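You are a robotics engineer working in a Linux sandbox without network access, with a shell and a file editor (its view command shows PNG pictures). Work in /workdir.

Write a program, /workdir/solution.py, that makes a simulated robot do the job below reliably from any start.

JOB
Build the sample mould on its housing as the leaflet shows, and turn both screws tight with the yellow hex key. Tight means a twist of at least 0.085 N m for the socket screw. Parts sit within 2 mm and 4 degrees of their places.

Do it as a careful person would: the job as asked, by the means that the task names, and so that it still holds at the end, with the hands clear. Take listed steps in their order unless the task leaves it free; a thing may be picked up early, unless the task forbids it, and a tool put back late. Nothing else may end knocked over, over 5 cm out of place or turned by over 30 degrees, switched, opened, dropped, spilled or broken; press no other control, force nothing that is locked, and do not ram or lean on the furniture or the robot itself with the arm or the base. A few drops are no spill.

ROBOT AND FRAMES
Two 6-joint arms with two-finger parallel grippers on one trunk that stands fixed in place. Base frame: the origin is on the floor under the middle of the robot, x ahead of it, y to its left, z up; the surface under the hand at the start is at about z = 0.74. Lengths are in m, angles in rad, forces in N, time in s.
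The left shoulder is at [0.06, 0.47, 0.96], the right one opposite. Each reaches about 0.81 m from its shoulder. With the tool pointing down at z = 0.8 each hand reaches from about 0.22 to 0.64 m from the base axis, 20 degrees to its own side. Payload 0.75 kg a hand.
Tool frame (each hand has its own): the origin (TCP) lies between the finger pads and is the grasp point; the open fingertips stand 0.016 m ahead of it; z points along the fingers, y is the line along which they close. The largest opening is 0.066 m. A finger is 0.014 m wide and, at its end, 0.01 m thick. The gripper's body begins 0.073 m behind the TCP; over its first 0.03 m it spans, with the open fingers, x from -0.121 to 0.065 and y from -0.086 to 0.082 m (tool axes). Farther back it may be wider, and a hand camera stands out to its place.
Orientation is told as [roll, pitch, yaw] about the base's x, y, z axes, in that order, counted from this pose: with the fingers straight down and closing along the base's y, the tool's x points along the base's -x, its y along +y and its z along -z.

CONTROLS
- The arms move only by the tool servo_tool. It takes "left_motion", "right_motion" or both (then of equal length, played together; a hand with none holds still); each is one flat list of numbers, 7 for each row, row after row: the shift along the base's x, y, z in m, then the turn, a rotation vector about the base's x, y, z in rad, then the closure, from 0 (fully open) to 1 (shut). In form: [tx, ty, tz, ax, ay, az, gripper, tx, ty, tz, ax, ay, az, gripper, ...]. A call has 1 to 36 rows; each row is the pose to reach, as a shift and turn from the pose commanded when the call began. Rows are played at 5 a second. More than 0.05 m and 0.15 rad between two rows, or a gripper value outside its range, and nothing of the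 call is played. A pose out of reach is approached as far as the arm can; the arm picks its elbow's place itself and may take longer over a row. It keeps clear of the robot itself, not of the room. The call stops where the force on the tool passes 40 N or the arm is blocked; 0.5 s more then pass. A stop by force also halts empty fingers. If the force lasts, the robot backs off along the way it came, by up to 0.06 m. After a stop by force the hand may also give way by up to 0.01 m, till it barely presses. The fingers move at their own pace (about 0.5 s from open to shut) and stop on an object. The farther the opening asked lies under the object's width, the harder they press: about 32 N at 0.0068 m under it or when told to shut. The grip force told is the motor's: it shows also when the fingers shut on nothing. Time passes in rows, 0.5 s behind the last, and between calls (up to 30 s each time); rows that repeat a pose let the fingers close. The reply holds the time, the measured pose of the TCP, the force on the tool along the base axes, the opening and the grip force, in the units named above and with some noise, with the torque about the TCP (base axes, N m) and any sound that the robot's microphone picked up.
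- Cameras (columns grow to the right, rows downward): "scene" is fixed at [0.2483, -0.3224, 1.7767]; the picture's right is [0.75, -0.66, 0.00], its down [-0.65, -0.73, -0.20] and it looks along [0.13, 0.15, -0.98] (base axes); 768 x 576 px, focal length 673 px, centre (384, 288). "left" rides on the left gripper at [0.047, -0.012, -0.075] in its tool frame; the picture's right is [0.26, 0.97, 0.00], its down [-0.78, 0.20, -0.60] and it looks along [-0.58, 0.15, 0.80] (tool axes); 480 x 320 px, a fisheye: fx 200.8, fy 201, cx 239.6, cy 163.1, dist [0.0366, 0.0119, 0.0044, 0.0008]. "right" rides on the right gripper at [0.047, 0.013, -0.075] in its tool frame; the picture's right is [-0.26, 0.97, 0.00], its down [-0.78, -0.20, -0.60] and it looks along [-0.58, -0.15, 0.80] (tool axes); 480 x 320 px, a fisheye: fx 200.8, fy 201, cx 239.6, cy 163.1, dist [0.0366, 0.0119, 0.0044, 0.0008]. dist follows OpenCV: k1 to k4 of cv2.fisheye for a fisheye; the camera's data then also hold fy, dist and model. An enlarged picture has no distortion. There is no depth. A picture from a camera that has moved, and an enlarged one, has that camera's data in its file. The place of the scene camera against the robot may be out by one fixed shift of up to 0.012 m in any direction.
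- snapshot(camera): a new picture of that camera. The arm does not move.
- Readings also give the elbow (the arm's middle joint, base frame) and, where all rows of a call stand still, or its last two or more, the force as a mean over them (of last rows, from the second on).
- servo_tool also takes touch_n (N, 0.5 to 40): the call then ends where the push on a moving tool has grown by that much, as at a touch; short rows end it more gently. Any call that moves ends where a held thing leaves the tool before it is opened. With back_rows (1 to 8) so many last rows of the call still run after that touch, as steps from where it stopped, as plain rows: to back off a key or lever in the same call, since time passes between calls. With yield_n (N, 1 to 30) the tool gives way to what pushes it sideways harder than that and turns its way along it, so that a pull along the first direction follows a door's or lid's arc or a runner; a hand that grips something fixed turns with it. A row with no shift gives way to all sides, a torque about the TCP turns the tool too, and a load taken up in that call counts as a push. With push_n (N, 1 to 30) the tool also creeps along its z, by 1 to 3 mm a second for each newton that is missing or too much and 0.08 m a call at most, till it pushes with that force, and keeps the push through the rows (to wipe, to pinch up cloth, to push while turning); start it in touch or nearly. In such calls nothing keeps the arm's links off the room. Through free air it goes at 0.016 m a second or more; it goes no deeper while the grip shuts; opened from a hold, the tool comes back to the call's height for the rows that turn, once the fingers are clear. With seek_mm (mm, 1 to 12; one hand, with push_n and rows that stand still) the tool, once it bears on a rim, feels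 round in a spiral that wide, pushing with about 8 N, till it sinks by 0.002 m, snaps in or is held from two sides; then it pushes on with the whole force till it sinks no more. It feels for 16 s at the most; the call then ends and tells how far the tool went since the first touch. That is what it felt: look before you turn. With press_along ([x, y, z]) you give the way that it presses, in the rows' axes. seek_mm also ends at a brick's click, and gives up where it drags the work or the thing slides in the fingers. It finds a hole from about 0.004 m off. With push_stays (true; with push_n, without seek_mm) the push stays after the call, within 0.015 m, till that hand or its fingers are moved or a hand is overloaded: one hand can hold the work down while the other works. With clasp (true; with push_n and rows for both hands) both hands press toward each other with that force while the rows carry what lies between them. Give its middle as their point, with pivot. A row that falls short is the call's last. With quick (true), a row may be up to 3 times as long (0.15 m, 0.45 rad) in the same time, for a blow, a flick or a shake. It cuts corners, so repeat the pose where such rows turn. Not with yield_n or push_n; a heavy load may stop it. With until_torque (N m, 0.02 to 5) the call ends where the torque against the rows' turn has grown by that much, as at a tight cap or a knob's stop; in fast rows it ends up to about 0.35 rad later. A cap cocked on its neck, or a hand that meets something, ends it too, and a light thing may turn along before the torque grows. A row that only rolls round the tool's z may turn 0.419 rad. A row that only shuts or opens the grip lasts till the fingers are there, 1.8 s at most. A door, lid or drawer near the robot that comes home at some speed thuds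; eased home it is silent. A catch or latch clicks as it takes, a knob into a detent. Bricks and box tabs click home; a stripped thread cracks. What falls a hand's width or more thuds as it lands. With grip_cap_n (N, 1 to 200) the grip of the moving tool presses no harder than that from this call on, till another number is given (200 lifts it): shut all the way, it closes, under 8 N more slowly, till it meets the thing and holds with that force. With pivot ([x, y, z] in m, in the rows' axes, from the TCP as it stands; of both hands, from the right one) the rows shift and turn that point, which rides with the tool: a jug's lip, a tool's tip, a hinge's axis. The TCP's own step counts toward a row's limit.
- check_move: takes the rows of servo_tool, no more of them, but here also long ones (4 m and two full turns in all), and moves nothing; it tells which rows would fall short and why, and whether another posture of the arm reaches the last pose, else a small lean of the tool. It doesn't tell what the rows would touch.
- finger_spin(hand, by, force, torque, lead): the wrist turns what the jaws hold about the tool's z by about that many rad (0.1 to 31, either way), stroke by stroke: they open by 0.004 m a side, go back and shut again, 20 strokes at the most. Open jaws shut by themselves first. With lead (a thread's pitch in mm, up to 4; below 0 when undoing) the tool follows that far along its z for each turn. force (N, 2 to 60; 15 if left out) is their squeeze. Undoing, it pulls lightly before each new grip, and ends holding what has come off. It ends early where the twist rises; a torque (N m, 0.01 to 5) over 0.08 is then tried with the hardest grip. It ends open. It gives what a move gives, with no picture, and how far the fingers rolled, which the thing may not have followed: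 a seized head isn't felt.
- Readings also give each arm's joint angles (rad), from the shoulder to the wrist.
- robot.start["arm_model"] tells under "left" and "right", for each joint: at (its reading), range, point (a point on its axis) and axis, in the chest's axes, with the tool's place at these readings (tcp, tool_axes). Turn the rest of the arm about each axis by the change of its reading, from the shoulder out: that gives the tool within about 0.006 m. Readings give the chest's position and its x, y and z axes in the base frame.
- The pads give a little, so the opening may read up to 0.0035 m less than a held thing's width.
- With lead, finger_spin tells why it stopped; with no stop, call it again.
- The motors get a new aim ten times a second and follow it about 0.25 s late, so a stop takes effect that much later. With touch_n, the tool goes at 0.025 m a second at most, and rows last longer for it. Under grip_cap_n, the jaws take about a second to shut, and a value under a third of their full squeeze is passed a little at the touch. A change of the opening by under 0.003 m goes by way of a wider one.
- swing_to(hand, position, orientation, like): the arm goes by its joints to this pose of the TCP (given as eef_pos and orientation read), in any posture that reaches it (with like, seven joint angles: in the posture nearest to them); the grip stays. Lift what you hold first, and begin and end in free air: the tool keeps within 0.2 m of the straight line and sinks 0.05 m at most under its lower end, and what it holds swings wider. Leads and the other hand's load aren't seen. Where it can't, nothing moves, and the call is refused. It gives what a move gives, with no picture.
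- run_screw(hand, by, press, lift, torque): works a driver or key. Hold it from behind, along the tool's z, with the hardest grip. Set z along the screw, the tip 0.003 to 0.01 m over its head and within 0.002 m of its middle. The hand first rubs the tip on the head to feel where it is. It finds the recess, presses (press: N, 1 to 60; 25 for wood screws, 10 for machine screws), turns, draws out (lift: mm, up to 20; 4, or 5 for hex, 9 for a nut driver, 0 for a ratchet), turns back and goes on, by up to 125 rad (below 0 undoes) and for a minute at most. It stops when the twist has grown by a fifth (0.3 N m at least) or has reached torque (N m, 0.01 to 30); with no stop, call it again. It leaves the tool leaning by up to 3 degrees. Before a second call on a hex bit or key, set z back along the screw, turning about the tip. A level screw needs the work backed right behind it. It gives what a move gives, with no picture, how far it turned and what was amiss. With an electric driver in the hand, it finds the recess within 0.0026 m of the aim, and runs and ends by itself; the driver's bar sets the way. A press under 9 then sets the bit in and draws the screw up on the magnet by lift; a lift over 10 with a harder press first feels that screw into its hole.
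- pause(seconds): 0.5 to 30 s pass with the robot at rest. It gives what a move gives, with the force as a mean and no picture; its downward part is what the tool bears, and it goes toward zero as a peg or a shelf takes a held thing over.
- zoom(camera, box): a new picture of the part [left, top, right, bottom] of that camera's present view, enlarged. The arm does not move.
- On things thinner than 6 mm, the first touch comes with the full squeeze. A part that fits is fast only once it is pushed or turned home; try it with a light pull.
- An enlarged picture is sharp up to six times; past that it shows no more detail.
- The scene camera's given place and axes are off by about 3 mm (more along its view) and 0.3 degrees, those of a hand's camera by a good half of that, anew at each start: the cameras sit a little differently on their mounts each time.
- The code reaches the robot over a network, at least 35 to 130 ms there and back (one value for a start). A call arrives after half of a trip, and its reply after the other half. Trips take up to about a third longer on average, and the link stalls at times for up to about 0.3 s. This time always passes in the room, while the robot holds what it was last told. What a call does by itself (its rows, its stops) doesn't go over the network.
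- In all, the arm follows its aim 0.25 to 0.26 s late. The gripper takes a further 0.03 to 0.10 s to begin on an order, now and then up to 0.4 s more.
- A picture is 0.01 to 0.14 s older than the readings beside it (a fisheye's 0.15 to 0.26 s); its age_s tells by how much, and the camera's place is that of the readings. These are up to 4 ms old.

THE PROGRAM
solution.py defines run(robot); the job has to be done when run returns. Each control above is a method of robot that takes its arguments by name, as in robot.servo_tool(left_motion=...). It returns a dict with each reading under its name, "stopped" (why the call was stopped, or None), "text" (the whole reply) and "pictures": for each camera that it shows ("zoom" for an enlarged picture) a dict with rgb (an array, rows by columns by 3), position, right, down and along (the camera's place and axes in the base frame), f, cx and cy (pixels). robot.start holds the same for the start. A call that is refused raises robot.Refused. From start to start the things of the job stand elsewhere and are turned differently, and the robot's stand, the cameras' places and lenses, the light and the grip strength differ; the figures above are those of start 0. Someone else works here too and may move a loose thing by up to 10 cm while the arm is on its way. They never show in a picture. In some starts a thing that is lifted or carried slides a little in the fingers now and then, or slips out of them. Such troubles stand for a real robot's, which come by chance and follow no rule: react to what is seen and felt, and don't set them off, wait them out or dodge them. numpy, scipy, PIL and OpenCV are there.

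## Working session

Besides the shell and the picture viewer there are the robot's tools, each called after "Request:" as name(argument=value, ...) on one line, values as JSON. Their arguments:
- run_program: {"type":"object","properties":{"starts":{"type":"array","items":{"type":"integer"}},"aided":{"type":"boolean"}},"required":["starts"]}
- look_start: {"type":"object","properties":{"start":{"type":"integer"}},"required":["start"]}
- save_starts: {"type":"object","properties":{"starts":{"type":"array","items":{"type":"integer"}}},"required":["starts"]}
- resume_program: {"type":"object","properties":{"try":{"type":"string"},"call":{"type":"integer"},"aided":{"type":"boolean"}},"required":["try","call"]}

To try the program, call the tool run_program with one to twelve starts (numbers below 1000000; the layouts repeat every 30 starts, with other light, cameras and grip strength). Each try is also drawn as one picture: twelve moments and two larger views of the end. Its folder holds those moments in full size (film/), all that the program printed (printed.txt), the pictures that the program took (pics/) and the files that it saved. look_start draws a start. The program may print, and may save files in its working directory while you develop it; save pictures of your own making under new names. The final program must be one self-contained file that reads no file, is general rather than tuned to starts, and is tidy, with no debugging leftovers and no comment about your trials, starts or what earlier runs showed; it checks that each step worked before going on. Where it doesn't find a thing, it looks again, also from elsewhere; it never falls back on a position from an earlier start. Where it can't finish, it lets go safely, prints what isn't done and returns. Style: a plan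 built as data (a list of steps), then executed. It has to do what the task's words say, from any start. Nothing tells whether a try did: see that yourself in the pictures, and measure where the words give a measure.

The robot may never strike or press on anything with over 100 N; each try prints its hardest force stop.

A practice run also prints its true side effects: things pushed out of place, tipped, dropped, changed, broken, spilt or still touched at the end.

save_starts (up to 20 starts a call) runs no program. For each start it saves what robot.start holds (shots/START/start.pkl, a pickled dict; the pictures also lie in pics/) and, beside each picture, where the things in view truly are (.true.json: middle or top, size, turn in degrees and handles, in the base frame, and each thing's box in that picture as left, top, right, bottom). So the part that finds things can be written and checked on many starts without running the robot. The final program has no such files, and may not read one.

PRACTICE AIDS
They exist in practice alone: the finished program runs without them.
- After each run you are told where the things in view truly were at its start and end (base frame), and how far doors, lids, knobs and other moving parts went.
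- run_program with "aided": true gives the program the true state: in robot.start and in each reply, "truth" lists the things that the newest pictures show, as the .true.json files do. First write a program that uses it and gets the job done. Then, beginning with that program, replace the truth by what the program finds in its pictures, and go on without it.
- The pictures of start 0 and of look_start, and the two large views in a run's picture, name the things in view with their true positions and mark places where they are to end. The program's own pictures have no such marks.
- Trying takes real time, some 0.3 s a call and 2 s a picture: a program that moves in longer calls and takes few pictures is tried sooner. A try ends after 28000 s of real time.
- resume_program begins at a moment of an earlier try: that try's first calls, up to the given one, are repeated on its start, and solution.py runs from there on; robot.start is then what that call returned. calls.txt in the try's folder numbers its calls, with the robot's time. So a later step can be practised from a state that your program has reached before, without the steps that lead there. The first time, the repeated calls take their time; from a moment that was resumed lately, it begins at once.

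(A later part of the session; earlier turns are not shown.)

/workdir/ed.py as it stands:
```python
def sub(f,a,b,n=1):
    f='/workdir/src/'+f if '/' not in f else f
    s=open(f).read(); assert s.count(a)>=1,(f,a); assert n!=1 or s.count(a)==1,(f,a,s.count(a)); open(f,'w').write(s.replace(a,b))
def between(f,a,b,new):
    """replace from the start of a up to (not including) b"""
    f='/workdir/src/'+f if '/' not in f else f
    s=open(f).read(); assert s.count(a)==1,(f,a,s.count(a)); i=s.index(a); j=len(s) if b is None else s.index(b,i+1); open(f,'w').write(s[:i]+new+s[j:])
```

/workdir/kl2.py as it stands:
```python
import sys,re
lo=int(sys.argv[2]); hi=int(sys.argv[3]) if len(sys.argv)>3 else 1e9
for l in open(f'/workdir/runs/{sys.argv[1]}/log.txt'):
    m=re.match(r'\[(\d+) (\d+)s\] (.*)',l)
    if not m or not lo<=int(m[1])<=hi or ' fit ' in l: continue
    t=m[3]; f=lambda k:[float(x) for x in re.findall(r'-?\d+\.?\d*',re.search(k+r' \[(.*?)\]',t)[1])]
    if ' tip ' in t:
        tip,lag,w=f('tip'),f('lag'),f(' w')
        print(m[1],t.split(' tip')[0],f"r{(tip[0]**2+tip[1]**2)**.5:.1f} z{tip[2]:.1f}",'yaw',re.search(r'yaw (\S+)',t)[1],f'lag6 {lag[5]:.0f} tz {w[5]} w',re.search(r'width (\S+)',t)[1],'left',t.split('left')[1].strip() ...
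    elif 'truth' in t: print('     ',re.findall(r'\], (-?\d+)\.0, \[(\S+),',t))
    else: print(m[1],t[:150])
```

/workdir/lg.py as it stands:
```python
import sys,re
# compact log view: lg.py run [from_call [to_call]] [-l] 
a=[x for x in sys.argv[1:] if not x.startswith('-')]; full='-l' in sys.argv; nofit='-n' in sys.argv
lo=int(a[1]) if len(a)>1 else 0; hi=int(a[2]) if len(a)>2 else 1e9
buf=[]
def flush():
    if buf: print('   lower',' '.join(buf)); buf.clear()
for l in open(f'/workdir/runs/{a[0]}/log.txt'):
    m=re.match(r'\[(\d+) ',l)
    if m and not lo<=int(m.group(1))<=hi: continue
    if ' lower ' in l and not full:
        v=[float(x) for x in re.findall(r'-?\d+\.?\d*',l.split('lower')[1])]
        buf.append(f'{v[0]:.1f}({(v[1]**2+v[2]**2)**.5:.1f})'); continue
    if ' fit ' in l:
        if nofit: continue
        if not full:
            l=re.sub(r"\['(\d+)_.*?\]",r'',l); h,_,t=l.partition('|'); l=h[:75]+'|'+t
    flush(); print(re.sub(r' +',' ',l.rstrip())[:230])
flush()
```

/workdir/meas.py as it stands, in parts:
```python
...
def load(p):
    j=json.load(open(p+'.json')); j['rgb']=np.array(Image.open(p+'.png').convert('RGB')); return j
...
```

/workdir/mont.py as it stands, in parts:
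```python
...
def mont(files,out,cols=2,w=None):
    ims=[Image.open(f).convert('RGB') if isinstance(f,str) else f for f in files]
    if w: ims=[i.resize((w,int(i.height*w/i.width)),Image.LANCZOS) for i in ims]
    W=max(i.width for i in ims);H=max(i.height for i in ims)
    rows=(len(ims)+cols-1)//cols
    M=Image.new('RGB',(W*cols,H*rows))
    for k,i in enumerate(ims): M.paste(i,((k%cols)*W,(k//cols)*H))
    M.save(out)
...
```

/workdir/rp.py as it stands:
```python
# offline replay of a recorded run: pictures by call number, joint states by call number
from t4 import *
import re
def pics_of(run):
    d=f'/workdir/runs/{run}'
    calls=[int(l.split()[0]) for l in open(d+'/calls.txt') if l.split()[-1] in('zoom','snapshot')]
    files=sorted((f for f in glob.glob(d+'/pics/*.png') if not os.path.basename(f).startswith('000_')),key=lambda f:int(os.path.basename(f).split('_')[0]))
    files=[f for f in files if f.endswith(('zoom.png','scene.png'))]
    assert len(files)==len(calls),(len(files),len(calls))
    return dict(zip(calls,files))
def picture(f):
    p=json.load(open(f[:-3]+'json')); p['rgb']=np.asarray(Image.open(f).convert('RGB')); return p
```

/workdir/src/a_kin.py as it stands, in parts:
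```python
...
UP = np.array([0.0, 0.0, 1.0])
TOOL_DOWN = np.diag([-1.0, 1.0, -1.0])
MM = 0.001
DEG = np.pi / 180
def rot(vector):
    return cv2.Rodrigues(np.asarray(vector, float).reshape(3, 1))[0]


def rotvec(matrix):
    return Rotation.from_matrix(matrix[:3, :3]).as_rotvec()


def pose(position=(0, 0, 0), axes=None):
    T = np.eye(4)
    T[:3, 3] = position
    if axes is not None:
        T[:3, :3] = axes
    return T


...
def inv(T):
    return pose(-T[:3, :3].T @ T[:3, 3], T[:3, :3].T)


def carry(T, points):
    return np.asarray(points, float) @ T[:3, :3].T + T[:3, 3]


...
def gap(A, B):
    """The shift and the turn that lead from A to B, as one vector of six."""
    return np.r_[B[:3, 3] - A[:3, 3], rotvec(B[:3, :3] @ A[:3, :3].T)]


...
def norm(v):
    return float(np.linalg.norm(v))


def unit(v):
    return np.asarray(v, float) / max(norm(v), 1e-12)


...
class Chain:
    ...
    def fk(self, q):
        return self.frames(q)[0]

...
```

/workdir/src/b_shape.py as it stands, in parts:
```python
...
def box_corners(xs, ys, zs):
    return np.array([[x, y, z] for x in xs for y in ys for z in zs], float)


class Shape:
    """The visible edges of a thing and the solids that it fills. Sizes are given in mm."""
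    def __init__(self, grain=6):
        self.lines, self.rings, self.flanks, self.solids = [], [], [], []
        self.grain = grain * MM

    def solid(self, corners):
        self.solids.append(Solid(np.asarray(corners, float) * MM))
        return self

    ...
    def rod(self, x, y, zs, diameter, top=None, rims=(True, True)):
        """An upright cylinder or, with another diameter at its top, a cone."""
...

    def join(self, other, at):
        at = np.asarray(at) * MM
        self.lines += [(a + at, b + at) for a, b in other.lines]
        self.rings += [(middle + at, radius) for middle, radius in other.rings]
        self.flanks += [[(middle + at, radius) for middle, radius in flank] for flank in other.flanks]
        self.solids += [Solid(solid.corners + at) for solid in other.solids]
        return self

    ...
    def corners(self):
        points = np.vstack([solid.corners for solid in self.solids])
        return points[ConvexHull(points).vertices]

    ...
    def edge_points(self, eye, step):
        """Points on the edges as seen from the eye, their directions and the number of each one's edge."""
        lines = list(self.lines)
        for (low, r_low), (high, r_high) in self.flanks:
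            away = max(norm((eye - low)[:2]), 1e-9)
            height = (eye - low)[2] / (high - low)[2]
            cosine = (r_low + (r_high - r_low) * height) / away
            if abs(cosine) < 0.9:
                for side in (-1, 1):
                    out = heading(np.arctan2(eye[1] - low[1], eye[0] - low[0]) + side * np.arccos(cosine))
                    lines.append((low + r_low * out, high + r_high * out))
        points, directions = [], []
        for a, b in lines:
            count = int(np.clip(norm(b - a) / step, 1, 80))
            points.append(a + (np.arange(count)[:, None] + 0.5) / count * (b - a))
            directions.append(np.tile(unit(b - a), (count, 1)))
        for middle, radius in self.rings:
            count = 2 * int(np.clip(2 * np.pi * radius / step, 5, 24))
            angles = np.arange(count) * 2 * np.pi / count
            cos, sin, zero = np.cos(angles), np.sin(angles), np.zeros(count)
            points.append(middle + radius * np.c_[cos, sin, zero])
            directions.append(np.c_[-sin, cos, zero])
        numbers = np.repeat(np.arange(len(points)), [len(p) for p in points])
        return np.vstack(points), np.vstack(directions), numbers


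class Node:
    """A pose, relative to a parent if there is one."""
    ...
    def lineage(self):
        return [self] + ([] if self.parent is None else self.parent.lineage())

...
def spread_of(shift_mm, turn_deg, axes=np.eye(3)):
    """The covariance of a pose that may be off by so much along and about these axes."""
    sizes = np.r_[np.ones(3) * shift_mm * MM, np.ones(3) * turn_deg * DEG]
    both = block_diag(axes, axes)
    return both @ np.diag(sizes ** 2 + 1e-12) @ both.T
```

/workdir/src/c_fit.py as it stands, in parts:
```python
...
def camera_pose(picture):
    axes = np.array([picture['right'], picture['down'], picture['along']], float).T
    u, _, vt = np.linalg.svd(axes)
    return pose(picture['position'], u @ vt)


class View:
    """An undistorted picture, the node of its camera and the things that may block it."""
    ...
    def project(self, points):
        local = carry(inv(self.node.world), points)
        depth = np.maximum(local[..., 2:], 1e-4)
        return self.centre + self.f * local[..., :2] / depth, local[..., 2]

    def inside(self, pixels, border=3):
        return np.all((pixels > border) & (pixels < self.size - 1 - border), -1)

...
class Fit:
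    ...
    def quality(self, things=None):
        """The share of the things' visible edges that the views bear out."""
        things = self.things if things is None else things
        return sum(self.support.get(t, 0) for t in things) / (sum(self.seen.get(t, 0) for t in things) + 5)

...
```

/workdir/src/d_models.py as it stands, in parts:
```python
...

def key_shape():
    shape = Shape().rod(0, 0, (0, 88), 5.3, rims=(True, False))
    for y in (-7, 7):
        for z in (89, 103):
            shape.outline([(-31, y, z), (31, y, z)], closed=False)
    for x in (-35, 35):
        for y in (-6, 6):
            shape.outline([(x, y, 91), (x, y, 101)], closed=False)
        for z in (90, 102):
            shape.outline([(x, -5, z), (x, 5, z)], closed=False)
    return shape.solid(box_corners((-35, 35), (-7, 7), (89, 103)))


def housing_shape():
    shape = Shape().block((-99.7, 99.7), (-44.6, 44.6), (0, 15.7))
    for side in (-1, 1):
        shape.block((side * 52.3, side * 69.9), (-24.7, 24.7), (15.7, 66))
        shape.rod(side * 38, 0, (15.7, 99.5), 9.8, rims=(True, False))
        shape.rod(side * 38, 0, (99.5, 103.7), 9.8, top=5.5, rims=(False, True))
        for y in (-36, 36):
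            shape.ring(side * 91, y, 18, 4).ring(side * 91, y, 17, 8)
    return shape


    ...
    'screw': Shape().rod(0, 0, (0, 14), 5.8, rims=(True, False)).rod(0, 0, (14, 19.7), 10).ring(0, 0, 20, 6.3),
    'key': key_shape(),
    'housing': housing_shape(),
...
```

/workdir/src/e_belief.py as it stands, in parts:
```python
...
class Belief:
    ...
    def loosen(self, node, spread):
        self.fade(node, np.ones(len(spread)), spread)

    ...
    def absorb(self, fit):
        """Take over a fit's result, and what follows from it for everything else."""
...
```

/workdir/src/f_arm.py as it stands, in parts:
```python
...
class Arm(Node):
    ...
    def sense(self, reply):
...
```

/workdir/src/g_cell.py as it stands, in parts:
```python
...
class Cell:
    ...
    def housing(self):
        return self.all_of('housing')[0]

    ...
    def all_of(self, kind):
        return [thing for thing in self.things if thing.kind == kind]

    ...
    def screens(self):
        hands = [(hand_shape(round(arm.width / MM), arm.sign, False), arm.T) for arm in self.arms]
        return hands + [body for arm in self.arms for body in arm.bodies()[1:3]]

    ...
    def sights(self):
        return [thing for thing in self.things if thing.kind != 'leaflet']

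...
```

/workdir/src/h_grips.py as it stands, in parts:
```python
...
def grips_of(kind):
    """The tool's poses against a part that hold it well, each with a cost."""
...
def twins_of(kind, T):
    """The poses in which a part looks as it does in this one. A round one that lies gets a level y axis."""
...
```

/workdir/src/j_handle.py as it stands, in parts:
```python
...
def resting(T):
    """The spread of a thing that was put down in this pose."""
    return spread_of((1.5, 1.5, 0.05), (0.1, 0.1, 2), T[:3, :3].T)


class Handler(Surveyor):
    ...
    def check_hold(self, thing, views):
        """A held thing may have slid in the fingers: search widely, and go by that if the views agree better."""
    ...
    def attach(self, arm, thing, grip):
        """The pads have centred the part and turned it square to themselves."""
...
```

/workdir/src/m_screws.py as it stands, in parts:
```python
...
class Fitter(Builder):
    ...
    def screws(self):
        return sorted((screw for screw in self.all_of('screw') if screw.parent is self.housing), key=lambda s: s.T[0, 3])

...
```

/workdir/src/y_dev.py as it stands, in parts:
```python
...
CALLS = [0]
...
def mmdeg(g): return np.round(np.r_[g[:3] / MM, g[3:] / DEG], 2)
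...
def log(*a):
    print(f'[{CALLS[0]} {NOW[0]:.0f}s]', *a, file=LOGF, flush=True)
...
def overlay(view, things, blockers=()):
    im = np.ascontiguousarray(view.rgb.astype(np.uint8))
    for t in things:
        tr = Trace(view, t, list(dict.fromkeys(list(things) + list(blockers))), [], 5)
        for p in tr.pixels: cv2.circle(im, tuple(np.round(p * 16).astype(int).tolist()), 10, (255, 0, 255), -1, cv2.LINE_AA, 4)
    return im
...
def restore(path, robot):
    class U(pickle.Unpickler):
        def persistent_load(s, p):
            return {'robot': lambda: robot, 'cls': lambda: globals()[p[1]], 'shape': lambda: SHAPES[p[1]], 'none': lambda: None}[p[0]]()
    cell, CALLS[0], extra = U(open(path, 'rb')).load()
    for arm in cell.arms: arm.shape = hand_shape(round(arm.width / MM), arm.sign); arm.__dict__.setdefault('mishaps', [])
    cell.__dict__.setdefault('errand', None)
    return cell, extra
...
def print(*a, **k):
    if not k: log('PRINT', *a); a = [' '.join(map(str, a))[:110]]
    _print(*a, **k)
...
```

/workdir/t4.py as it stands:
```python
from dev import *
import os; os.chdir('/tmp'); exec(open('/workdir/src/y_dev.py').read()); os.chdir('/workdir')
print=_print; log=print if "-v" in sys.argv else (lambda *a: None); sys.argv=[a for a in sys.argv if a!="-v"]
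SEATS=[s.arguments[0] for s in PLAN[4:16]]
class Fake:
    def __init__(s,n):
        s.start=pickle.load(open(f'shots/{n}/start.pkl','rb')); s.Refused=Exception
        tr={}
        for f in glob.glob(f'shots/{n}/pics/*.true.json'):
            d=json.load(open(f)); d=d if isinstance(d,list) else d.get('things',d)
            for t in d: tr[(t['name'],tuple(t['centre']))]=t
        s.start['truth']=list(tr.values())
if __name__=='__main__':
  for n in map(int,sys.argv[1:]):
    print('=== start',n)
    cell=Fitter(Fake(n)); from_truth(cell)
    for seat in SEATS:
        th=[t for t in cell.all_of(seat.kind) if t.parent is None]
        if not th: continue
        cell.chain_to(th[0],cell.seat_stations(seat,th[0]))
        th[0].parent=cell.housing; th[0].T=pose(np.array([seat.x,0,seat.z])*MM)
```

View /workdir/v/a.png

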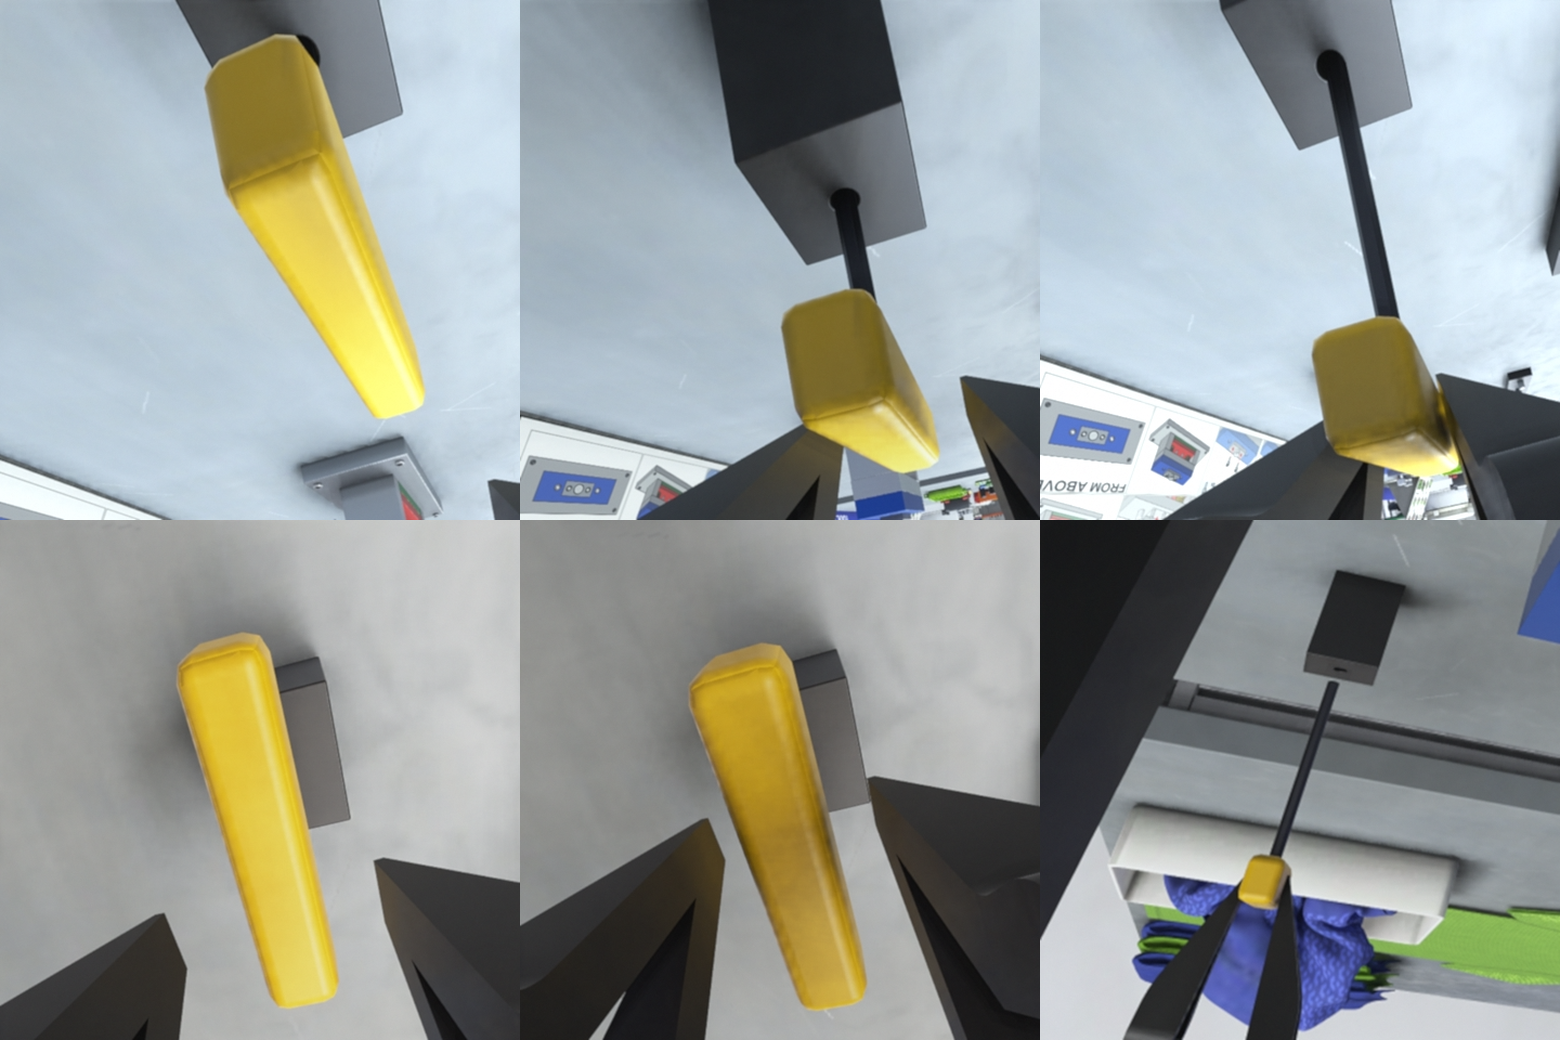

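```bash
cd /workdir && cat > h1.py <<'E'
from rp import *
from scipy.optimize import least_squares
a=pics_of('029_start41'); b=pics_of('029_start39'); c=pics_of('029_start38')
def rbox(h,r,n):
    dirs=[]
    if n==2: dirs=[unit(np.array(d,float)) for d in product((0,1),repeat=3) if any(d)]
    elif n==1: dirs=list(np.eye(3))
    else: dirs=[unit(np.array(d,float)) for d in product((0,.41,1),repeat=3) if max(d)==1]
    return np.array([s*(h-r+r*d) for s in box_corners((-1,1),(-1,1),(-1,1)) for d in dirs])
data=[]
for run,f in (('029_start41',a[1066]),('029_start39',b[985]),('029_start39',b[993]),('029_start38',c[992]),('029_start38',c[999])):
    p=picture(f); v=View(p,Node(camera_pose(p)))
    im=cv2.resize(v.rgb.astype(np.float32),None,fx=3,fy=3,interpolation=cv2.INTER_CUBIC)
    y=(im[...,0]+im[...,1])/2-im[...,2]
    m=(y>38).astype(np.uint8); n,l,st,_=cv2.connectedComponentsWithStats(m); m=l==1+st[1:,4].argmax()
    P=(np.argwhere(m)[:,::-1]+.5)/3-.5; P=P[ConvexHull(P).vertices]
    th=np.arange(120)*np.pi/60; D=np.c_[np.cos(th),np.sin(th)]
    cell,_=restore(f'runs/{run}/ck_15.pkl',Fake(0)); K=cell.all_of('key')[0].world
    data.append((v,D,(P@D.T).max(0),K@pose(UP*.096)))
for n in (1,2,3):
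    def res(x):
        B=rbox(np.array([36,x[1],x[2]])*MM,x[0]*MM,n); out=[]
        for k,(v,D,h,K) in enumerate(data):
            s=x[4+6*k:10+6*k]; T=K@pose(s[:3]*MM,rot(s[3:]*DEG))
            out.append((v.project(carry(T,B))[0]@D.T).max(0)+x[3]-h); out.append(s*.02)
        return np.concatenate(out)
    r=least_squares(res,np.r_[2.5,8,8,0,np.zeros(30)],loss='soft_l1')
    print(n,r.x[:4],np.sqrt((r.fun**2).mean()),r.x[4:10])
E
OMP_NUM_THREADS=1 python3 h1.py
```

```text
1 [1.4845 6.3398 8.7728 6.1881] 0.7931666006244431 [-5.7083 -7.358  -1.8785 -2.4068  1.6091  0.3444]
2 [ 3.9023  7.8068 10.0301  0.8678] 0.23218725992348563 [-6.3569 -7.2174 -1.1826 -3.2437 -0.5456  0.877 ]
3 [ 4.1577  7.8095 10.2472  0.3871] 0.4214116985954901 [-6.5866 -7.1244 -1.004  -3.5338 -0.2172  0.8248]
```

```bash
cd /workdir && cat ed.py && python3 - <<'E'
from ed import *
sub('b_shape.py',"self.lines, self.rings, self.flanks, self.solids = [], [], [], []","self.lines, self.rings, self.flanks, self.lumps, self.solids = [], [], [], [], []")
sub('b_shape.py',"""    def join(self, other, at):""","""    def lump(self, middle, half, radius):
        \"\"\"A block with rounded edges, of which only the outline is seen.\"\"\"
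        ways = [unit(way) for way in box_corners(*[(0, 1)] * 3)[1:]]
        signs = box_corners(*[(-1, 1)] * 3)
        self.lumps.append(np.vstack([middle + signs * (np.subtract(half, radius) + radius * way) for way in ways]) * MM)
        return self.solid(middle + signs * np.subtract(half, 0.33 * radius))

    def join(self, other, at):""")
sub('b_shape.py',"""        points, directions = [], []
        for a, b in lines:""","""        for corners in self.lumps:
            ahead = unit(corners.mean(0) - eye)
            across = (corners - eye) @ np.linalg.svd(ahead[None])[2][1:].T
            loop = corners[ConvexHull(across / np.maximum((corners - eye) @ ahead, MM)[:, None]).vertices]
            lines += list(zip(loop, np.roll(loop, -1, 0)))
        points, directions = [], []
        for a, b in lines:""")
between('d_models.py',"def key_shape():","def housing_shape():","")
sub('d_models.py',"'key': key_shape(),","'key': Shape().rod(0, 0, (0, 84), 5.4, rims=(True, False)).lump((0, 0, 94), (36, 8, 10), 4),")
E
grep -n "key_shape\|def housing_shape\|\.join(" src/*.py; cat src/e_search.py
```

```text
def sub(f,a,b,n=1):
    f='/workdir/src/'+f if '/' not in f else f
    s=open(f).read(); assert s.count(a)>=1,(f,a); assert n!=1 or s.count(a)==1,(f,a,s.count(a)); open(f,'w').write(s.replace(a,b))
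def between(f,a,b,new):
    """replace from the start of a up to (not including) b"""
    f='/workdir/src/'+f if '/' not in f else f
    s=open(f).read(); assert s.count(a)==1,(f,a,s.count(a)); i=s.index(a); j=len(s) if b is None else s.index(b,i+1); open(f,'w').write(s[:i]+new+s[j:])
src/d_models.py:43:def housing_shape():
src/e_search.py:22:    shape = Shape().join(SHAPES[kind], (0, 0, 0))
src/e_search.py:25:            shape.join(SHAPES[guest], place)
src/g_survey.py:125:            raise Trouble('not to be seen: ' + ', '.join(self.missing()))
src/w_plan.py:51:            print('Not done:', '; '.join(left.title for left in PLAN[number:]))
src/y_dev.py:42:            ' '.join(f"{getattr(t, 'kind', '?')[:7]}:{s.quality([t]):.2f}/{s.seen.get(t, 0)}" for t in s.things if s.seen.get(t, 0)),
src/y_dev.py:43:            '|', ' '.join(f"{getattr(n, 'kind', getattr(n, 'side', 'cam'))[:7]}{np.round(mmdeg(o), 1).tolist()}" for n, o in zip(s.free, off) if np.abs(mmdeg(o)).max() > 0.5))
src/y_dev.py:87:    return ' ; '.join(f"{h.arm.side}{' SLIDE' + str(np.round(h.take.station.slide[:2], 2)) if h.take.station.slide.any() else ''} G{np.round((inv(h.take.T) @ h.take.tool)[:3, 3] / MM).tolist()} {one(h.take)} -> {one(h.give)}" for h in chain)
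src/y_dev.py:127:    if not k: log('PRINT', *a); a = [' '.join(map(str, a))[:110]]


# ---------------------------------------------------------------- searching a picture for things

# How many there are, their hue in degrees (or 'dark' or 'grey'), their turns of symmetry, and whether they tip over.
Sort = namedtuple('Sort', 'count colour folds tips')
SORTS = {
    'leaflet': Sort(1, 'white', 1, False), 'housing': Sort(1, 'grey', 2, False), 'pin rack': Sort(1, 'dark', 1, False),
    'screw rack': Sort(1, 'dark', 1, False), 'key stand': Sort(1, 'dark', 2, False),
    'cavity plate': Sort(1, -149, 2, False), 'retainer plate': Sort(1, 6, 2, False), 'ejector plate': Sort(1, 140, 2, False),
    'core plate': Sort(1, 'grey', 2, False), 'key': Sort(1, 54, 2, True), 'insert': Sort(1, 38, 2, False),
    'bush': Sort(1, 'grey', 2, True), 'spring': Sort(2, 53, 12, True), 'pin': Sort(2, 'grey', 12, True),
    'screw': Sort(2, 'grey', 12, True),
}
FURNITURE = ('leaflet', 'housing', 'pin rack', 'screw rack', 'key stand')
BERTHS = {'pin': ('pin rack', [(-55, 0, 4), (-18, 0, 4)]), 'key': ('key stand', [(0, 0, 4)])}


@lru_cache(None)
def laden(kind):
    """A thing's shape; a rack's with all that belongs in it."""
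    shape = Shape().join(SHAPES[kind], (0, 0, 0))
    for guest, (rack, places) in BERTHS.items():
        for place in places if rack == kind else ():
            shape.join(SHAPES[guest], place)
    return shape


@lru_cache(None)
def attitudes_of(kind):
    """The ways in which a thing rests on a level surface, upright first."""
    shape, sort = SHAPES[kind], SORTS[kind]
    planes = ConvexHull(shape.corners).equations
    heights = -(planes[:, :3] @ shape.middle + planes[:, 3])
    attitudes = [np.eye(4)]
    for normal, height in zip(planes[:, :3], heights) if sort.tips else ():
        stable = height < 0.022 and (planes[:, :3] @ normal * height <= heights + 1e-6).all()
        if stable and (normal[2] < 0.9 or kind in ('bush', 'screw')) and all(abs(normal[2] + T[2, 2]) > 0.06 for T in attitudes):
            R = Rotation.align_vectors([-UP], [normal])[0].as_matrix()
            attitudes.append(pose(UP * height - R @ shape.middle, R))
    return attitudes


class Search:
    """Tries a thing's edges and colour at the likely spots that a view shows, and fits the best guesses."""

    def __init__(self, view, area):
        self.view, self.area = view, area
        self.eye = view.node.world[:3, 3]
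        spots = self.grid(0.01)
        pixels, depths = view.project(spots)
        self.coarse = view.part(pixels.min(0) - 0.15 * view.f, pixels.max(0) + 0.15 * view.f,
                                min(1.0, 1400 * np.median(depths) / view.f))
        self.scale = self.coarse.f / np.median(depths)
        table = np.median(self.coarse.colours(self.coarse.project(spots[view.clear(spots, [])])[0]), 0)
        red, green, blue = np.moveaxis(np.log((self.coarse.smooth + 10) / (table + 10)), -1, 0)
        self.tint, self.light = red - (green + blue) / 2 + 0.866j * (green - blue), (red + green + blue) / 3
        self.busy = oriented_edges(self.coarse.smooth, 10).max(0)

    def grid(self, step, margin=0.0):
        (x0, x1), (y0, y1) = self.area
        spots = np.stack(np.meshgrid(np.arange(x0, x1, step), np.arange(y0, y1, step), TABLE), -1).reshape(-1, 3)
        pixels, depths = self.view.project(spots)
        return spots[self.view.inside(pixels, -margin * self.view.f / np.maximum(depths, 0.1)[:, None]) & (depths > 0.05)]

    def lookup(self, image, pixels):
        at = np.clip(pixels + 0.5, 0, self.coarse.size - 1).astype(np.int32)
        return image[at[..., 1], at[..., 0]]

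    def likeness(self, colour):
        """How well each pixel has this colour."""
        strength = np.abs(self.tint)
        if isinstance(colour, str):
            shade = {'dark': -self.light / 0.35, 'white': 1 + self.light / 0.1, 'grey': 1}[colour]
            return np.clip(2 - strength / 0.15, 0, 1) * np.clip(shade, 0, 1)
        astray = np.abs(wrap(np.angle(self.tint) - colour * DEG)) / DEG
        return np.clip(strength / 0.25, 0, 1) * np.clip(2 - astray / 10, 0, 1)

    def cover(self, bodies, grown):
        """The pixels that these bodies fill, grown by so many metres."""
        filled = np.zeros(self.coarse.size[::-1], np.uint8)
        for shape, T in bodies:
            for solid in shape.solids:
                pixels, depths = self.coarse.project(carry(T, solid.corners))
                if depths.min() > 0.005:
                    outline = cv2.convexHull(pixels.astype(np.int32))
                    cv2.fillConvexPoly(filled, outline, 1)
                    cv2.polylines(filled, [outline], True, 1, max(1, int(2 * grown * self.scale)))
        return filled

    def shifted_pixels(self, points, shifts):
        R = self.coarse.node.world[:3, :3]
        local = ((points - self.eye) @ R).astype(np.float32) + (shifts @ R).astype(np.float32)[:, None]
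        return np.float32(self.coarse.centre) + np.float32(self.coarse.f) * local[..., :2] / local[..., 2:]

    def promising(self, kind, spots, evidence):
        """The spots at which this evidence gathers to about the thing's size."""
        if SHAPES[kind].radius > 0.1:
            return spots
        reach = 2 * int(0.8 * SHAPES[kind].radius * self.scale) + 1
        blob = cv2.blur(evidence, (reach, reach)) - 0.8 * cv2.blur(evidence, (2 * reach + 1, 2 * reach + 1))
        blob = self.lookup(blob, self.coarse.project(spots + SHAPES[kind].middle * UP)[0])
        best = np.argsort(-blob)[:1500]
        return spots[best[blob[best] > 0.15 * blob.max(initial=0)]]

    def lots(self, kind, known, step, free, likeness):
        """Where a thing may stand: each lot of spots with its attitudes, the pixels that count, and a doubt."""
        attitudes, everywhere = attitudes_of(kind), np.ones_like(free)
        rack, places = BERTHS.get(kind, (None, None))
        for thing in known:
            if thing.kind == rack:
                yield carry(thing.world, np.array(places) * MM), attitudes[:1], everywhere, -0.2
        coloured = SORTS[kind].colour != 'grey'
        spots, evidence = self.grid(step, SHAPES[kind].radius / 2), likeness * (1 if coloured else self.busy)
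        yield self.promising(kind, spots, evidence * free), attitudes, free, 0.0
        tops = [np.zeros((0, 3))]
        for thing in known if kind not in FURNITURE and SHAPES[kind].radius < 0.04 else ():
            for solid in thing.shape.solids if 0.05 < thing.shape.radius < 0.2 and thing.kind != 'key' else ():
                local = carry(inv(thing.world), spots) * [1, 1, 0] + UP * solid.corners[:, 2].max()
                local = local[np.linalg.norm((local - solid.middle)[:, :2], axis=1) < solid.radius]
                tops.append(carry(thing.world, local[(local @ solid.planes[:, :3].T + solid.planes[:, 3]).max(1) < 1e-4]))
        yield self.promising(kind, np.vstack(tops), evidence), attitudes, everywhere, 0.1 if coloured else 0.35

    def guesses(self, kind, spots, attitudes, counted, likeness, step):
        """The thing at these spots, in these attitudes and at every heading; the likeliest first."""
        shape, found = laden(kind), []
        blur = int(np.clip(round(0.7 * step * self.scale), 2, 12))
        cells = np.floor((self.coarse.project(spots)[0] - self.coarse.centre) / self.coarse.f / 0.3) @ [1, 100]
        for attitude in attitudes:
            folds = SORTS[kind].folds if abs(attitude[2, 2]) > 0.99 else 1
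            count = 1 if folds == 12 else int(np.clip(np.pi * shape.radius / step, 12, 90) / folds)
            for yaw, cell in product(np.arange(count) * 2 * np.pi / folds / count, np.unique(cells)):
                here = spots[cells == cell]
                probe = Node(flat(np.median(here, 0), yaw) @ attitude, shape=shape)
                if kind == 'leaflet' and probe.T[0, 1] < 0.7:
                    continue
                shifts = here - np.median(here, 0)
                trace = Trace(self.coarse, probe, [probe], [], max(4, shape.radius * self.scale / 5), whole=True)
                pixels = self.shifted_pixels(trace.points, shifts)
                edges = self.coarse.straight_evidence(blur, trace.directions, pixels)
                weights = self.lookup(counted, pixels) * self.coarse.inside(pixels)
                tint = self.lookup(likeness, self.shifted_pixels(carry(probe.T, shape.inner), shifts)).mean(1)
                scores = ((edges - 0.1) * weights).sum(1) / (len(trace.points) + 1) + 0.3 * tint
                found += [(scores[k], shifted(probe.T, shifts[k])) for k in np.argsort(-scores)[:12]]
        return [T for _, T in sorted(found, key=lambda guess: -guess[0])]

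    def appraise(self, probe, known, step, free, likeness):
        """Fit one guess. Its worth grows with its edges and its colour, and falls with clutter round it."""
        tipped, back = tilt_of(probe.T) > 0.05, probe.T[:3, :3].T
        spread = spread_of((step / MM, step / MM, 0.1 + tipped), (0.1 + 4 * tipped, 0.1 + 4 * tipped,
                                                                 min(step / probe.shape.radius / DEG, 12)), back)
        view = self.view.around(probe.corners, 3 * step * self.view.f / norm(probe.middle - self.eye))
        if probe.kind == 'leaflet':
            view = self.coarse
        fit = Fit([view], [probe], [probe], spread, known).run(200)
        body = [(probe.shape, probe.T)]
        inner = carry(probe.T, probe.shape.inner)
        if any(t.shape.distance(carry(inv(t.world), np.vstack([inner, probe.middle])), MM) < -2 * MM for t in known
               if t.kind != BERTHS.get(probe.kind, [None])[0]):
            return -1.0
        seen, whole = Trace(view, probe, [probe] + known, [], 3), Trace(view, probe, [probe], [], 3, whole=True)
        edges = view.straight_evidence(1, seen.directions, seen.pixels).sum()
        edges /= np.sqrt((len(seen.pixels) + 10) * (len(whole.pixels) + 10))
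        halo = (self.cover(body, 0.008) > self.cover(body, 0.003)) & (free > 0)
        clutter = 1.5 * self.busy[halo].sum() / (halo.sum() + 50)
        if not isinstance(SORTS[probe.kind].colour, str):
            rim = (self.cover(body, 0.005) > self.cover(body, 0.001)) & (free > 0)
            clutter += likeness[rim].sum() / (rim.sum() + 50)
        tint = self.lookup(likeness, self.coarse.project(inner)[0]).mean()
        return edges + 0.3 * (tint - 1) - clutter + 0.5 * fit.quality()

    def find(self, kind, known):
        """Guesses at one more thing of this kind, each with its worth."""
        step = np.clip(laden(kind).radius / 7, 0.002, 0.012)
        free = 1 - self.cover([(t.shape, t.world) for t in known] + self.view.screens, 0.002)
        likeness, options = self.likeness(SORTS[kind].colour), []
        for spots, attitudes, counted, doubt in self.lots(kind, known, step, free, likeness):
            tried = []
            for T in self.guesses(kind, spots, attitudes, counted, likeness, step):
                probe = Thing(kind, T)
                probe.shape = laden(kind)
                facing = T[:2, 0] if SORTS[kind].folds == 1 else T[:2, 2]
                outline = np.r_[probe.corners.min(0), probe.corners.max(0), 0.1 * T[2, 2], probe.shape.radius * facing]
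                if all(np.abs(outline - other).max() > 2 * step for other in tried):
                    tried.append(outline)
                    worth = self.appraise(probe, known, step, counted if doubt > 0 else free, likeness)
                    options.append((worth - doubt - 0.06 * tilt_of(T), probe.T))
                if len(tried) >= 5 + 2 * len(attitudes):
                    break
        return options
```

```bash
cd /workdir && python3 - <<'E'
from ed import *
sub('b_shape.py',"""        self.solids += [Solid""","""        self.lumps += [corners + at for corners in other.lumps]
        self.solids += [Solid""")
E
cat >> rp.py <<'E'
class Replay:
    def __init__(s,run,ck):
        s.run=run; s.cell,_=restore(f'/workdir/runs/{run}/ck_{ck}.pkl',Fake(0)); s.n=CALLS[0]
        s.rec={r['n']:r for r in pickle.load(open(f'/workdir/runs/{run}/rec.pkl','rb'))}; s.pics=pics_of(run)
        s.tags={int(f[:4]):f[5] for f in os.listdir(f'/workdir/runs/{run}/ov') if f[6]=='.'}
        s.grips={int(m[1]):(m[2],float(m[3]),float(m[4])) for m in (re.match(r'\[(\d+) \S+ grip (\w+) (\S+) -> (\S+)',l) for l in open(f'/workdir/runs/{run}/log.txt')) if m}
    def events(s,end):
        cell=s.cell; views=[]
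        while s.n<end:
            s.n+=1; n=s.n; CALLS[0]=n
            if n in s.rec:
                if views: yield 'views',views; views=[]
                r=s.rec[n]; arm=cell.arms[r['side']=='right']
                for a,q in ((arm,r['q']),(arm.other,arm.other.q)):
                    T=a.chain.fk(q); w=s.grips[n][2]*MM if n in s.grips and a is arm else a.width
                    a.sense({a.side+'_orientation':Rotation.from_matrix(T[:3,:3]@TOOL_DOWN).as_euler('xyz'),a.side+'_joint angles':np.insert(q,2,0),a.side+'_eef_pos':T[:3,3],a.side+'_grip_width':w,a.side+'_wrist_force':r['wrench'][:3],a.side+'_torque':r['wrench'][3:]})
                if n in s.grips: yield 'grip',(arm,)+s.grips[n][1:]
            elif n in s.tags:
                t=s.tags[n]; node=cell.scene if t=='s' else cell.arms[t=='r'].camera
                v=View(picture(s.pics[n]),node,cell.screens()); v.name=f'{n}{t}'; views.append(v)
E
cat > h2.py <<'E'
from rp import *
run,end=sys.argv[1],int(sys.argv[2]); R=Replay(run,15); cell=R.cell; key=cell.all_of('key')[0]; ims=[]; show=[int(x) for x in sys.argv[3:]]
cell.arms[1].width=.030
for ev,d in R.events(end):
    if ev=='grip':
        arm,cmd,w=d
        if cmd<10:
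            rel=inv(key.world)@arm.T
            g=min((S@g.T for g in grips_of('key') for S in twins_of('key',np.eye(4))),key=lambda g:norm(gap(g,rel)[3:]))
            print('grip',mmdeg(gap(g,rel))); cell.attach(arm,key,g)
        else: break
        continue
    held=key.parent in cell.arms
    if held: cell.check_hold(key,d)
    else: cell.belief.loosen(key,resting(key.T))
    things=cell.sights() if len(d)==1 else [t for t in cell.things if t is key or cell.housing in t.lineage() or t.kind=='key stand']
    screw=cell.screws()[0]; cell.belief.loosen(screw, spread_of((0.15, 0.15, 0.5), (0.3, 0.3, 0)))
    things=[t for t in things if any(v.inside(v.project(t.corners)[0], -20).any() for v in d)]
    fit=cell.belief.fit(d,things,cell.things).run(); q=fit.quality([key]); cell.belief.absorb(fit)
    tip=(inv(cell.housing.world)@key.world)[:3,3]-carry(screw.T,UP*.02)
    print([v.name for v in d],f'Q{q:.2f}','in hand',np.round(key.T[:3,3]/MM,1),np.round(rotvec(key.T)/DEG,1),'tip',np.round(tip/MM,1))
    if any(int(v.name[:-1]) in show for v in d): ims+=[overlay(v,things,scale=1) for v in d]
if ims: mont(ims,'v/a.png',3,520)
E
export OMP_NUM_THREADS=1; python3 h2.py 029_start39 1100 1003 1010 | head -30; python3 h2.py 029_start38 1390 | head -30;  python3 h2.py 029_start41 1240
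```

```text
['985r'] Q0.89 in hand [-0.1 -1.6  3.9] [-1.1  0.3 -0.2] tip [-362.8   79.1 -122.5]
['993r'] Q0.88 in hand [-0.3 -1.5  4. ] [-1.   0.4 -0.4] tip [-363.    79.2 -122.4]
grip [-0.56  0.78  0.93  1.23  0.26 -0.18]
['1003r'] Q0.78 in hand [ -1.    0.4 105.4] [  0.1 179.9  -0.3] tip [-362.4   82.   -86.8]
['992r'] Q0.85 in hand [-1.1  0.8  4.2] [ 0.7  0.8 -0.3] tip [-364.1   80.6 -124.2]
['999r'] Q0.87 in hand [-1.1  0.2  4.2] [ 0.4  0.8 -0.4] tip [-364.2   80.  -124.1]
grip [ 0.32  0.79  0.62  1.   -0.16  0.36]
['1009r'] Q0.86 in hand [-1.6 -0.9 99.8] [  0.1 178.9   0.8] tip [-361.2   80.7  -84. ]
['1012r', '1013l'] Q0.87 in hand [-0.7 -1.  99.1] [ -0.  179.4   1. ] tip [ 2.8 -0.7 11.5]
['1019r', '1020l'] Q0.88 in hand [-0.3 -1.  99.3] [ -0.1 179.7   0.9] tip [1.  0.7 0.2]
['1041r', '1042l'] Q0.86 in hand [-1.4 -1.  99.3] [ -0.4 179.    1. ] tip [0.7 2.7 4. ]
['1064r', '1065l'] Q0.85 in hand [-2.4 -1.  99.2] [ -0.4 178.4   0.9] tip [2.2 1.1 0.6]
['1087r', '1088l'] Q0.89 in hand [-2.9 -0.9 99.1] [ -0.5 178.1   0.8] tip [-0.1 -1.8  2.2]
['1110r', '1111l'] Q0.85 in hand [-3.5 -0.8 99. ] [ -0.4 177.7   0.8] tip [-0.8  0.1 -0.4]
['1133r', '1134l'] Q0.87 in hand [-4.5 -0.8 98.7] [ -0.4 177.1   0.7] tip [1.4 1.9 1.6]
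['1157r', '1158l'] Q0.89 in hand [-5.5 -0.9 98.7] [ -0.3 176.4   0.8] tip [1.9 0.7 0.4]
['1180r', '1181l'] Q0.84 in hand [-6.6 -0.7 98.8] [ -0.2 175.7   0.6] tip [-0.8 -0.7 -0.3]
['1202r', '1203l'] Q0.87 in hand [-7.6 -0.6 98.7] [ -0.3 175.1   0.5] tip [0.5 1.3 0.1]
['1225r', '1226l'] Q0.85 in hand [-9.3 -0.6 98.1] [ -0.3 174.    0.6] tip [0.8 0.8 0.1]
['1248r', '1249l'] Q0.82 in hand [-10.6  -0.4  98.3] [ -0.1 173.2   0.3] tip [0.4 0.8 0.2]
['1271r', '1272l'] Q0.84 in hand [-11.3  -0.3  97.9] [ -0.1 172.7   0.2] tip [ 0.3  1.2 -0. ]
['1294r', '1295l'] Q0.87 in hand [-12.2  -0.2  97.9] [ -0.1 172.1   0.1] tip [1.4 1.2 0.3]
['1317r', '1318l'] Q0.83 in hand [-14.3  -0.2  97.5] [ -0.3 170.7   0.2] tip [0.2 1.9 0.1]
['1341r', '1342l'] Q0.84 in hand [-16.   -0.2  96.6] [ -0.1 169.7   0.2] tip [ 0.5  0.3 -0.8]
['1364r', '1365l'] Q0.83 in hand [-17.4  -0.1  96.6] [ -0.  168.7   0.1] tip [0.9 1.9 0.3]
['1387r', '1388l'] Q0.79 in hand [-20.9  -0.   96. ] [ -0.2 166.4  -0.1] tip [-1.7  1.6 -0.3]
['1066r'] Q0.86 in hand [1.2 1.2 3.8] [ 0.9 -0.5  0.1] tip [-361.1   81.1 -122.4]
['1074r'] Q0.90 in hand [-0.   0.3  4.5] [ 0.4 -0.2 -0.1] tip [-362.3   80.2 -121.8]
grip [ 0.06  0.32  1.36  0.37  1.12 -0.24]
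['1087r'] Q0.90 in hand [73.6 -0.9 66.3] [  -0.3 -130.9   -0.5] tip [-362.7   81.4  -81.4]
['1092r', '1093s', '1094l'] Q0.90 in hand [73.7 -0.7 66.4] [  -0.5 -130.8   -0.4] tip [ 5.7 -2.9 14.3]
['1099r', '1100s', '1101l'] Q0.86 in hand [73.4 -0.9 66.9] [  -0.5 -131.    -0.5] tip [-0.2  0.8  4.8]
['1109r', '1110s', '1111l'] Q0.90 in hand [73.4 -1.3 67.2] [  -0.7 -131.1   -0.7] tip [-0.9 -0.5  4.5]
['1119r', '1120s', '1121l'] Q0.91 in hand [72.7 -1.4 68.2] [  -0.7 -131.7   -0.8] tip [ 0.6 -0.7  8.6]
['1129r', '1130s', '1131l'] Q0.87 in hand [72.4 -1.  68.7] [  -0.6 -132.3   -0.6] tip [ 0.4 -0.   0. ]
['1137r', '1138s', '1139l'] Q0.87 in hand [71.2 -1.3 70.1] [  -0.7 -133.1   -0.8] tip [ 0.9 -1.4 12.1]
['1147r', '1148s', '1149l'] Q0.86 in hand [71.8 -1.1 70.6] [  -0.6 -132.9   -0.5] tip [-0.3 -0.4  1.8]
['1157r', '1158s', '1159l'] Q0.88 in hand [71.5 -1.  70.8] [  -0.5 -133.2   -0.6] tip [ 0.7  0.5 10.3]
['1168r', '1169s', '1170l'] Q0.90 in hand [69.9 -1.  72.1] [  -0.5 -134.4   -0.6] tip [0.8 0.5 6.1]
['1178r', '1179s', '1180l'] Q0.86 in hand [70.1 -1.  72.8] [  -0.6 -134.5   -0.5] tip [-0.5 -0.5  5.6]
['1187r', '1188s', '1189l'] Q0.89 in hand [68.6 -1.  73.5] [  -0.6 -135.5   -0.6] tip [0.9 1.  5.8]
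['1199r', '1200s', '1201l'] Q0.90 in hand [66.4 -0.3 75.1] [  -0.2 -136.9   -0.2] tip [0.5 2.1 5.2]
['1213r', '1214s', '1215l'] Q0.87 in hand [66.3  0.1 75.3] [  -0.1 -137.1    0.1] tip [0.5 1.9 0.2]
['1221r', '1222s', '1223l'] Q0.87 in hand [65.8 -0.2 76.3] [  -0.3 -137.7   -0.1] tip [0.9 0.8 0.6]
['1229r', '1230s', '1231l'] Q0.86 in hand [66.  -0.1 75.5] [  -0.1 -137.5   -0.1] tip [-1.1  1.4  1.4]
['1236r', '1237s', '1238l'] Q0.86 in hand [67.2 -0.1 78.6] [  -0.1 -138.    -0.1] tip [-361.3   82.5  -61.4]Traceback (most recent call last):
  File "/workdir/h2.py", line 22, in <module>
    if any(int(v.name[:-1]) in show for v in d): ims+=[overlay(v,things,scale=1) for v in d]
                                                       ~~~~~~~^^^^^^^^^^^^^^^^^^
TypeError: overlay() got an unexpected keyword argument 'scale'
```

```bash
cd /workdir && for r in 023 024 025; do echo == $r; python3 kl2.py ${r}_start3 0 2>/dev/null | tail -n 22 | cut -c1-130; done; python3 lg.py 029_start41 1357 1400 | cut -c1-260; awk '$1>1356 && $1<1392 {printf "%s %s %s; ", $1,$2,$4}' runs/029_start41/calls.txt
```

```text
== 023
      [('-1', '0.834'), ('157', '0.825'), ('140', '0.846')]
== 024
      [('-1', '0.834'), ('157', '0.825'), ('140', '0.846')]
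== 025
      [('-2', '0.834'), ('-90', '0.82')]
518 step r1.1 z-3.5 yaw 44.2 lag6 -60 tz 0.85 w 0.0165 left 0
      [('-2', '0.834'), ('-91', '0.82')]
520 step r1.0 z-3.6 yaw 40.0 lag6 -56 tz 0.87 w 0.0167 left 0
      [('-2', '0.834'), ('-94', '0.82')]
522 step r1.0 z-3.6 yaw 36.2 lag6 -60 tz 0.95 w 0.0169 left 0
      [('-2', '0.834'), ('-96', '0.82')]
524 step r0.8 z-3.9 yaw 32.3 lag6 -60 tz 0.88 w 0.0175 left 0
      [('-2', '0.834'), ('-99', '0.82')]
526 step r0.9 z-3.6 yaw 28.5 lag6 -65 tz 0.99 w 0.0177 left 0
      [('-2', '0.834'), ('-102', '0.82')]
528 step r0.6 z-4.0 yaw 24.6 lag6 -65 tz 0.96 w 0.0184 left 0
      [('-2', '0.834'), ('-104', '0.82')]
530 step r0.8 z-3.6 yaw 20.7 lag6 -69 tz 1.02 w 0.0186 left 0
      [('-2', '0.834'), ('-106', '0.82')]
532 step r0.8 z-4.0 yaw 16.7 lag6 -67 tz 1.06 w 0.0192 left 0
      [('-2', '0.834'), ('-109', '0.82')]
534 step r0.7 z-3.8 yaw 13.3 lag6 -80 tz 1.14 w 0.0193 left 0
      [('-2', '0.834'), ('-112', '0.82')]
536 step r0.6 z-4.0 yaw 9.1 lag6 -75 tz 1.08 w 0.0198 left 0
      [('-2', '0.834'), ('-115', '0.82')]
      [('-2', '0.834'), ('-115', '0.82')]
[1357 1717s] fit Q=0.75 cpu=0.5 key:0.75/421 | key[0.2, -0.2, 0.8, -0.1, 0.1, 0.0]
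[1357 1717s] fit Q=0.78 cpu=0.3 key:0.78/428 | key[4.0, -0.9, -1.1, -0.3, 0.1, -0.1] right[-3.9, -0.6, 1.6, -0.1, 0.4, -0.4]
[1357 1717s] fit Q=0.76 cpu=2.0 housing:0.80/395 cavity :0.81/787 retaine:|
[1357 1717s] measured tip [-0.99 -0.16 7.54] yaw -185.0 lean [ 0.1 -0.2] lag [-0.4 28.5 4.3 -2.3 3.3 -4.2] w [8.6 2.6 1.4 0.01 0.25 0.14] width 0.0152 left 70
[1363 1728s] STOPPED servo_tool stopped in row 11 (right hand): the torque grew by the amount asked; the commanded pose is now the measured one
[1363 1728s] turned True tip [-0.53 0.72 -3.43] yaw -243.5 lean [0.8 0.2] lag [0. 0. 0. 0. 0. 0.] w [ 1.3 0.5 2.6 -0.24 0.2 -0.02] width 0.0153 left 12
[1364 1729s] rested tip [-0.38 0.82 -3.45] yaw -243.5 lean [0.7 0.1] lag [-0.8 26.6 8.1 5.3 1.5 -4.3] w [-1.2 -0.4 -1.5 0.1 -0.15 0.09] width 0.0153 left 12
[1365 1734s] again False tip [-0.56 -0.12 -3.54] yaw -262.3 lean [0.8 0.3] lag [ -1.4 -6. 13.2 -1.9 -12.4 -24.7] w [ -9.7 -11. 3.4 0.34 0.11 0.83] width 0.0155 left 0
[1373 1742s] PRINT Trouble at "tighten the first screw": the key does not come out of the screw
[1381 1750s] fit Q=0.63 cpu=0.2 key:0.63/186 | key[-12.4, -0.3, -3.0, -0.1, 6.6, -0.1]
[1381 1750s] fit Q=0.61 cpu=0.2 key:0.61/174 | key[-12.3, -0.4, -2.7, -0.0, 9.4, -0.3]
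[1381 1750s] fit Q=0.71 cpu=0.1 key sta:0.85/59 key:0.64/180 | key[-12.4, -0.3, -3.0, -0.1, 6.6, -0.1] right[-0.3, 0.2, -0.6, 0.0, -0.1, 0.0]
[1381 1750s] room 0.0
[1392 1758s] fit Q=0.58 cpu=0.1 key:0.58/190 | key[2.3, -0.3, -0.2, -0.2, -1.0, -0.3]
[1392 1758s] fit Q=0.58 cpu=0.1 key:0.58/183 | key[2.8, -0.6, 0.4, -0.2, 1.4, -0.5]
[1392 1758s] fit Q=0.68 cpu=0.1 key sta:0.87/82 key:0.58/187 | key[2.3, -0.3, -0.2, -0.2, -1.1, -0.3]
[1392 1758s] room 0.0
   lower 48.4(2.7) 48.2(1.1) 47.5(0.8) 47.0(0.5) 46.3(0.2) 46.1(0.6) 46.0(2.4) 45.9(2.1) 45.6(2.9)
1357 1717.5 zoom; 1358 1721.5 swing_to; 1359 1722.4 swing_to; 1360 1723.2 swing_to; 1361 1724.0 swing_to; 1362 1724.8 swing_to; 1363 1728.4 servo_tool; 1364 1729.2 swing_to; 1365 1733.5 servo_tool; 1366 1734.3 swing_to; 1367 1735.5 servo_tool; 1368 1736.3 swing_to; 1369 1737.5 servo_tool; 1370 1738.3 swing_to; 1371 1739.5 servo_tool; 1372 1740.3 swing_to; 1373 1741.5 servo_tool; 1374 1742.4 swing_to; 1375 1743.2 swing_to; 1376 1744.0 swing_to; 1377 1744.8 swing_to; 1378 1749.5 servo_tool; 1379 1750.4 swing_to; 1380 1750.5 zoom; 1381 1750.6 zoom; 1382 1752.0 swing_to; 1383 1752.8 swing_to; 1384 1753.6 swing_to; 1385 1754.4 swing_to; 1386 1755.2 swing_to; 1387 1756.0 swing_to; 1388 1756.8 swing_to; 1389 1757.6 swing_to; 1390 1758.4 swing_to; 1391 1758.5 zoom; 
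```

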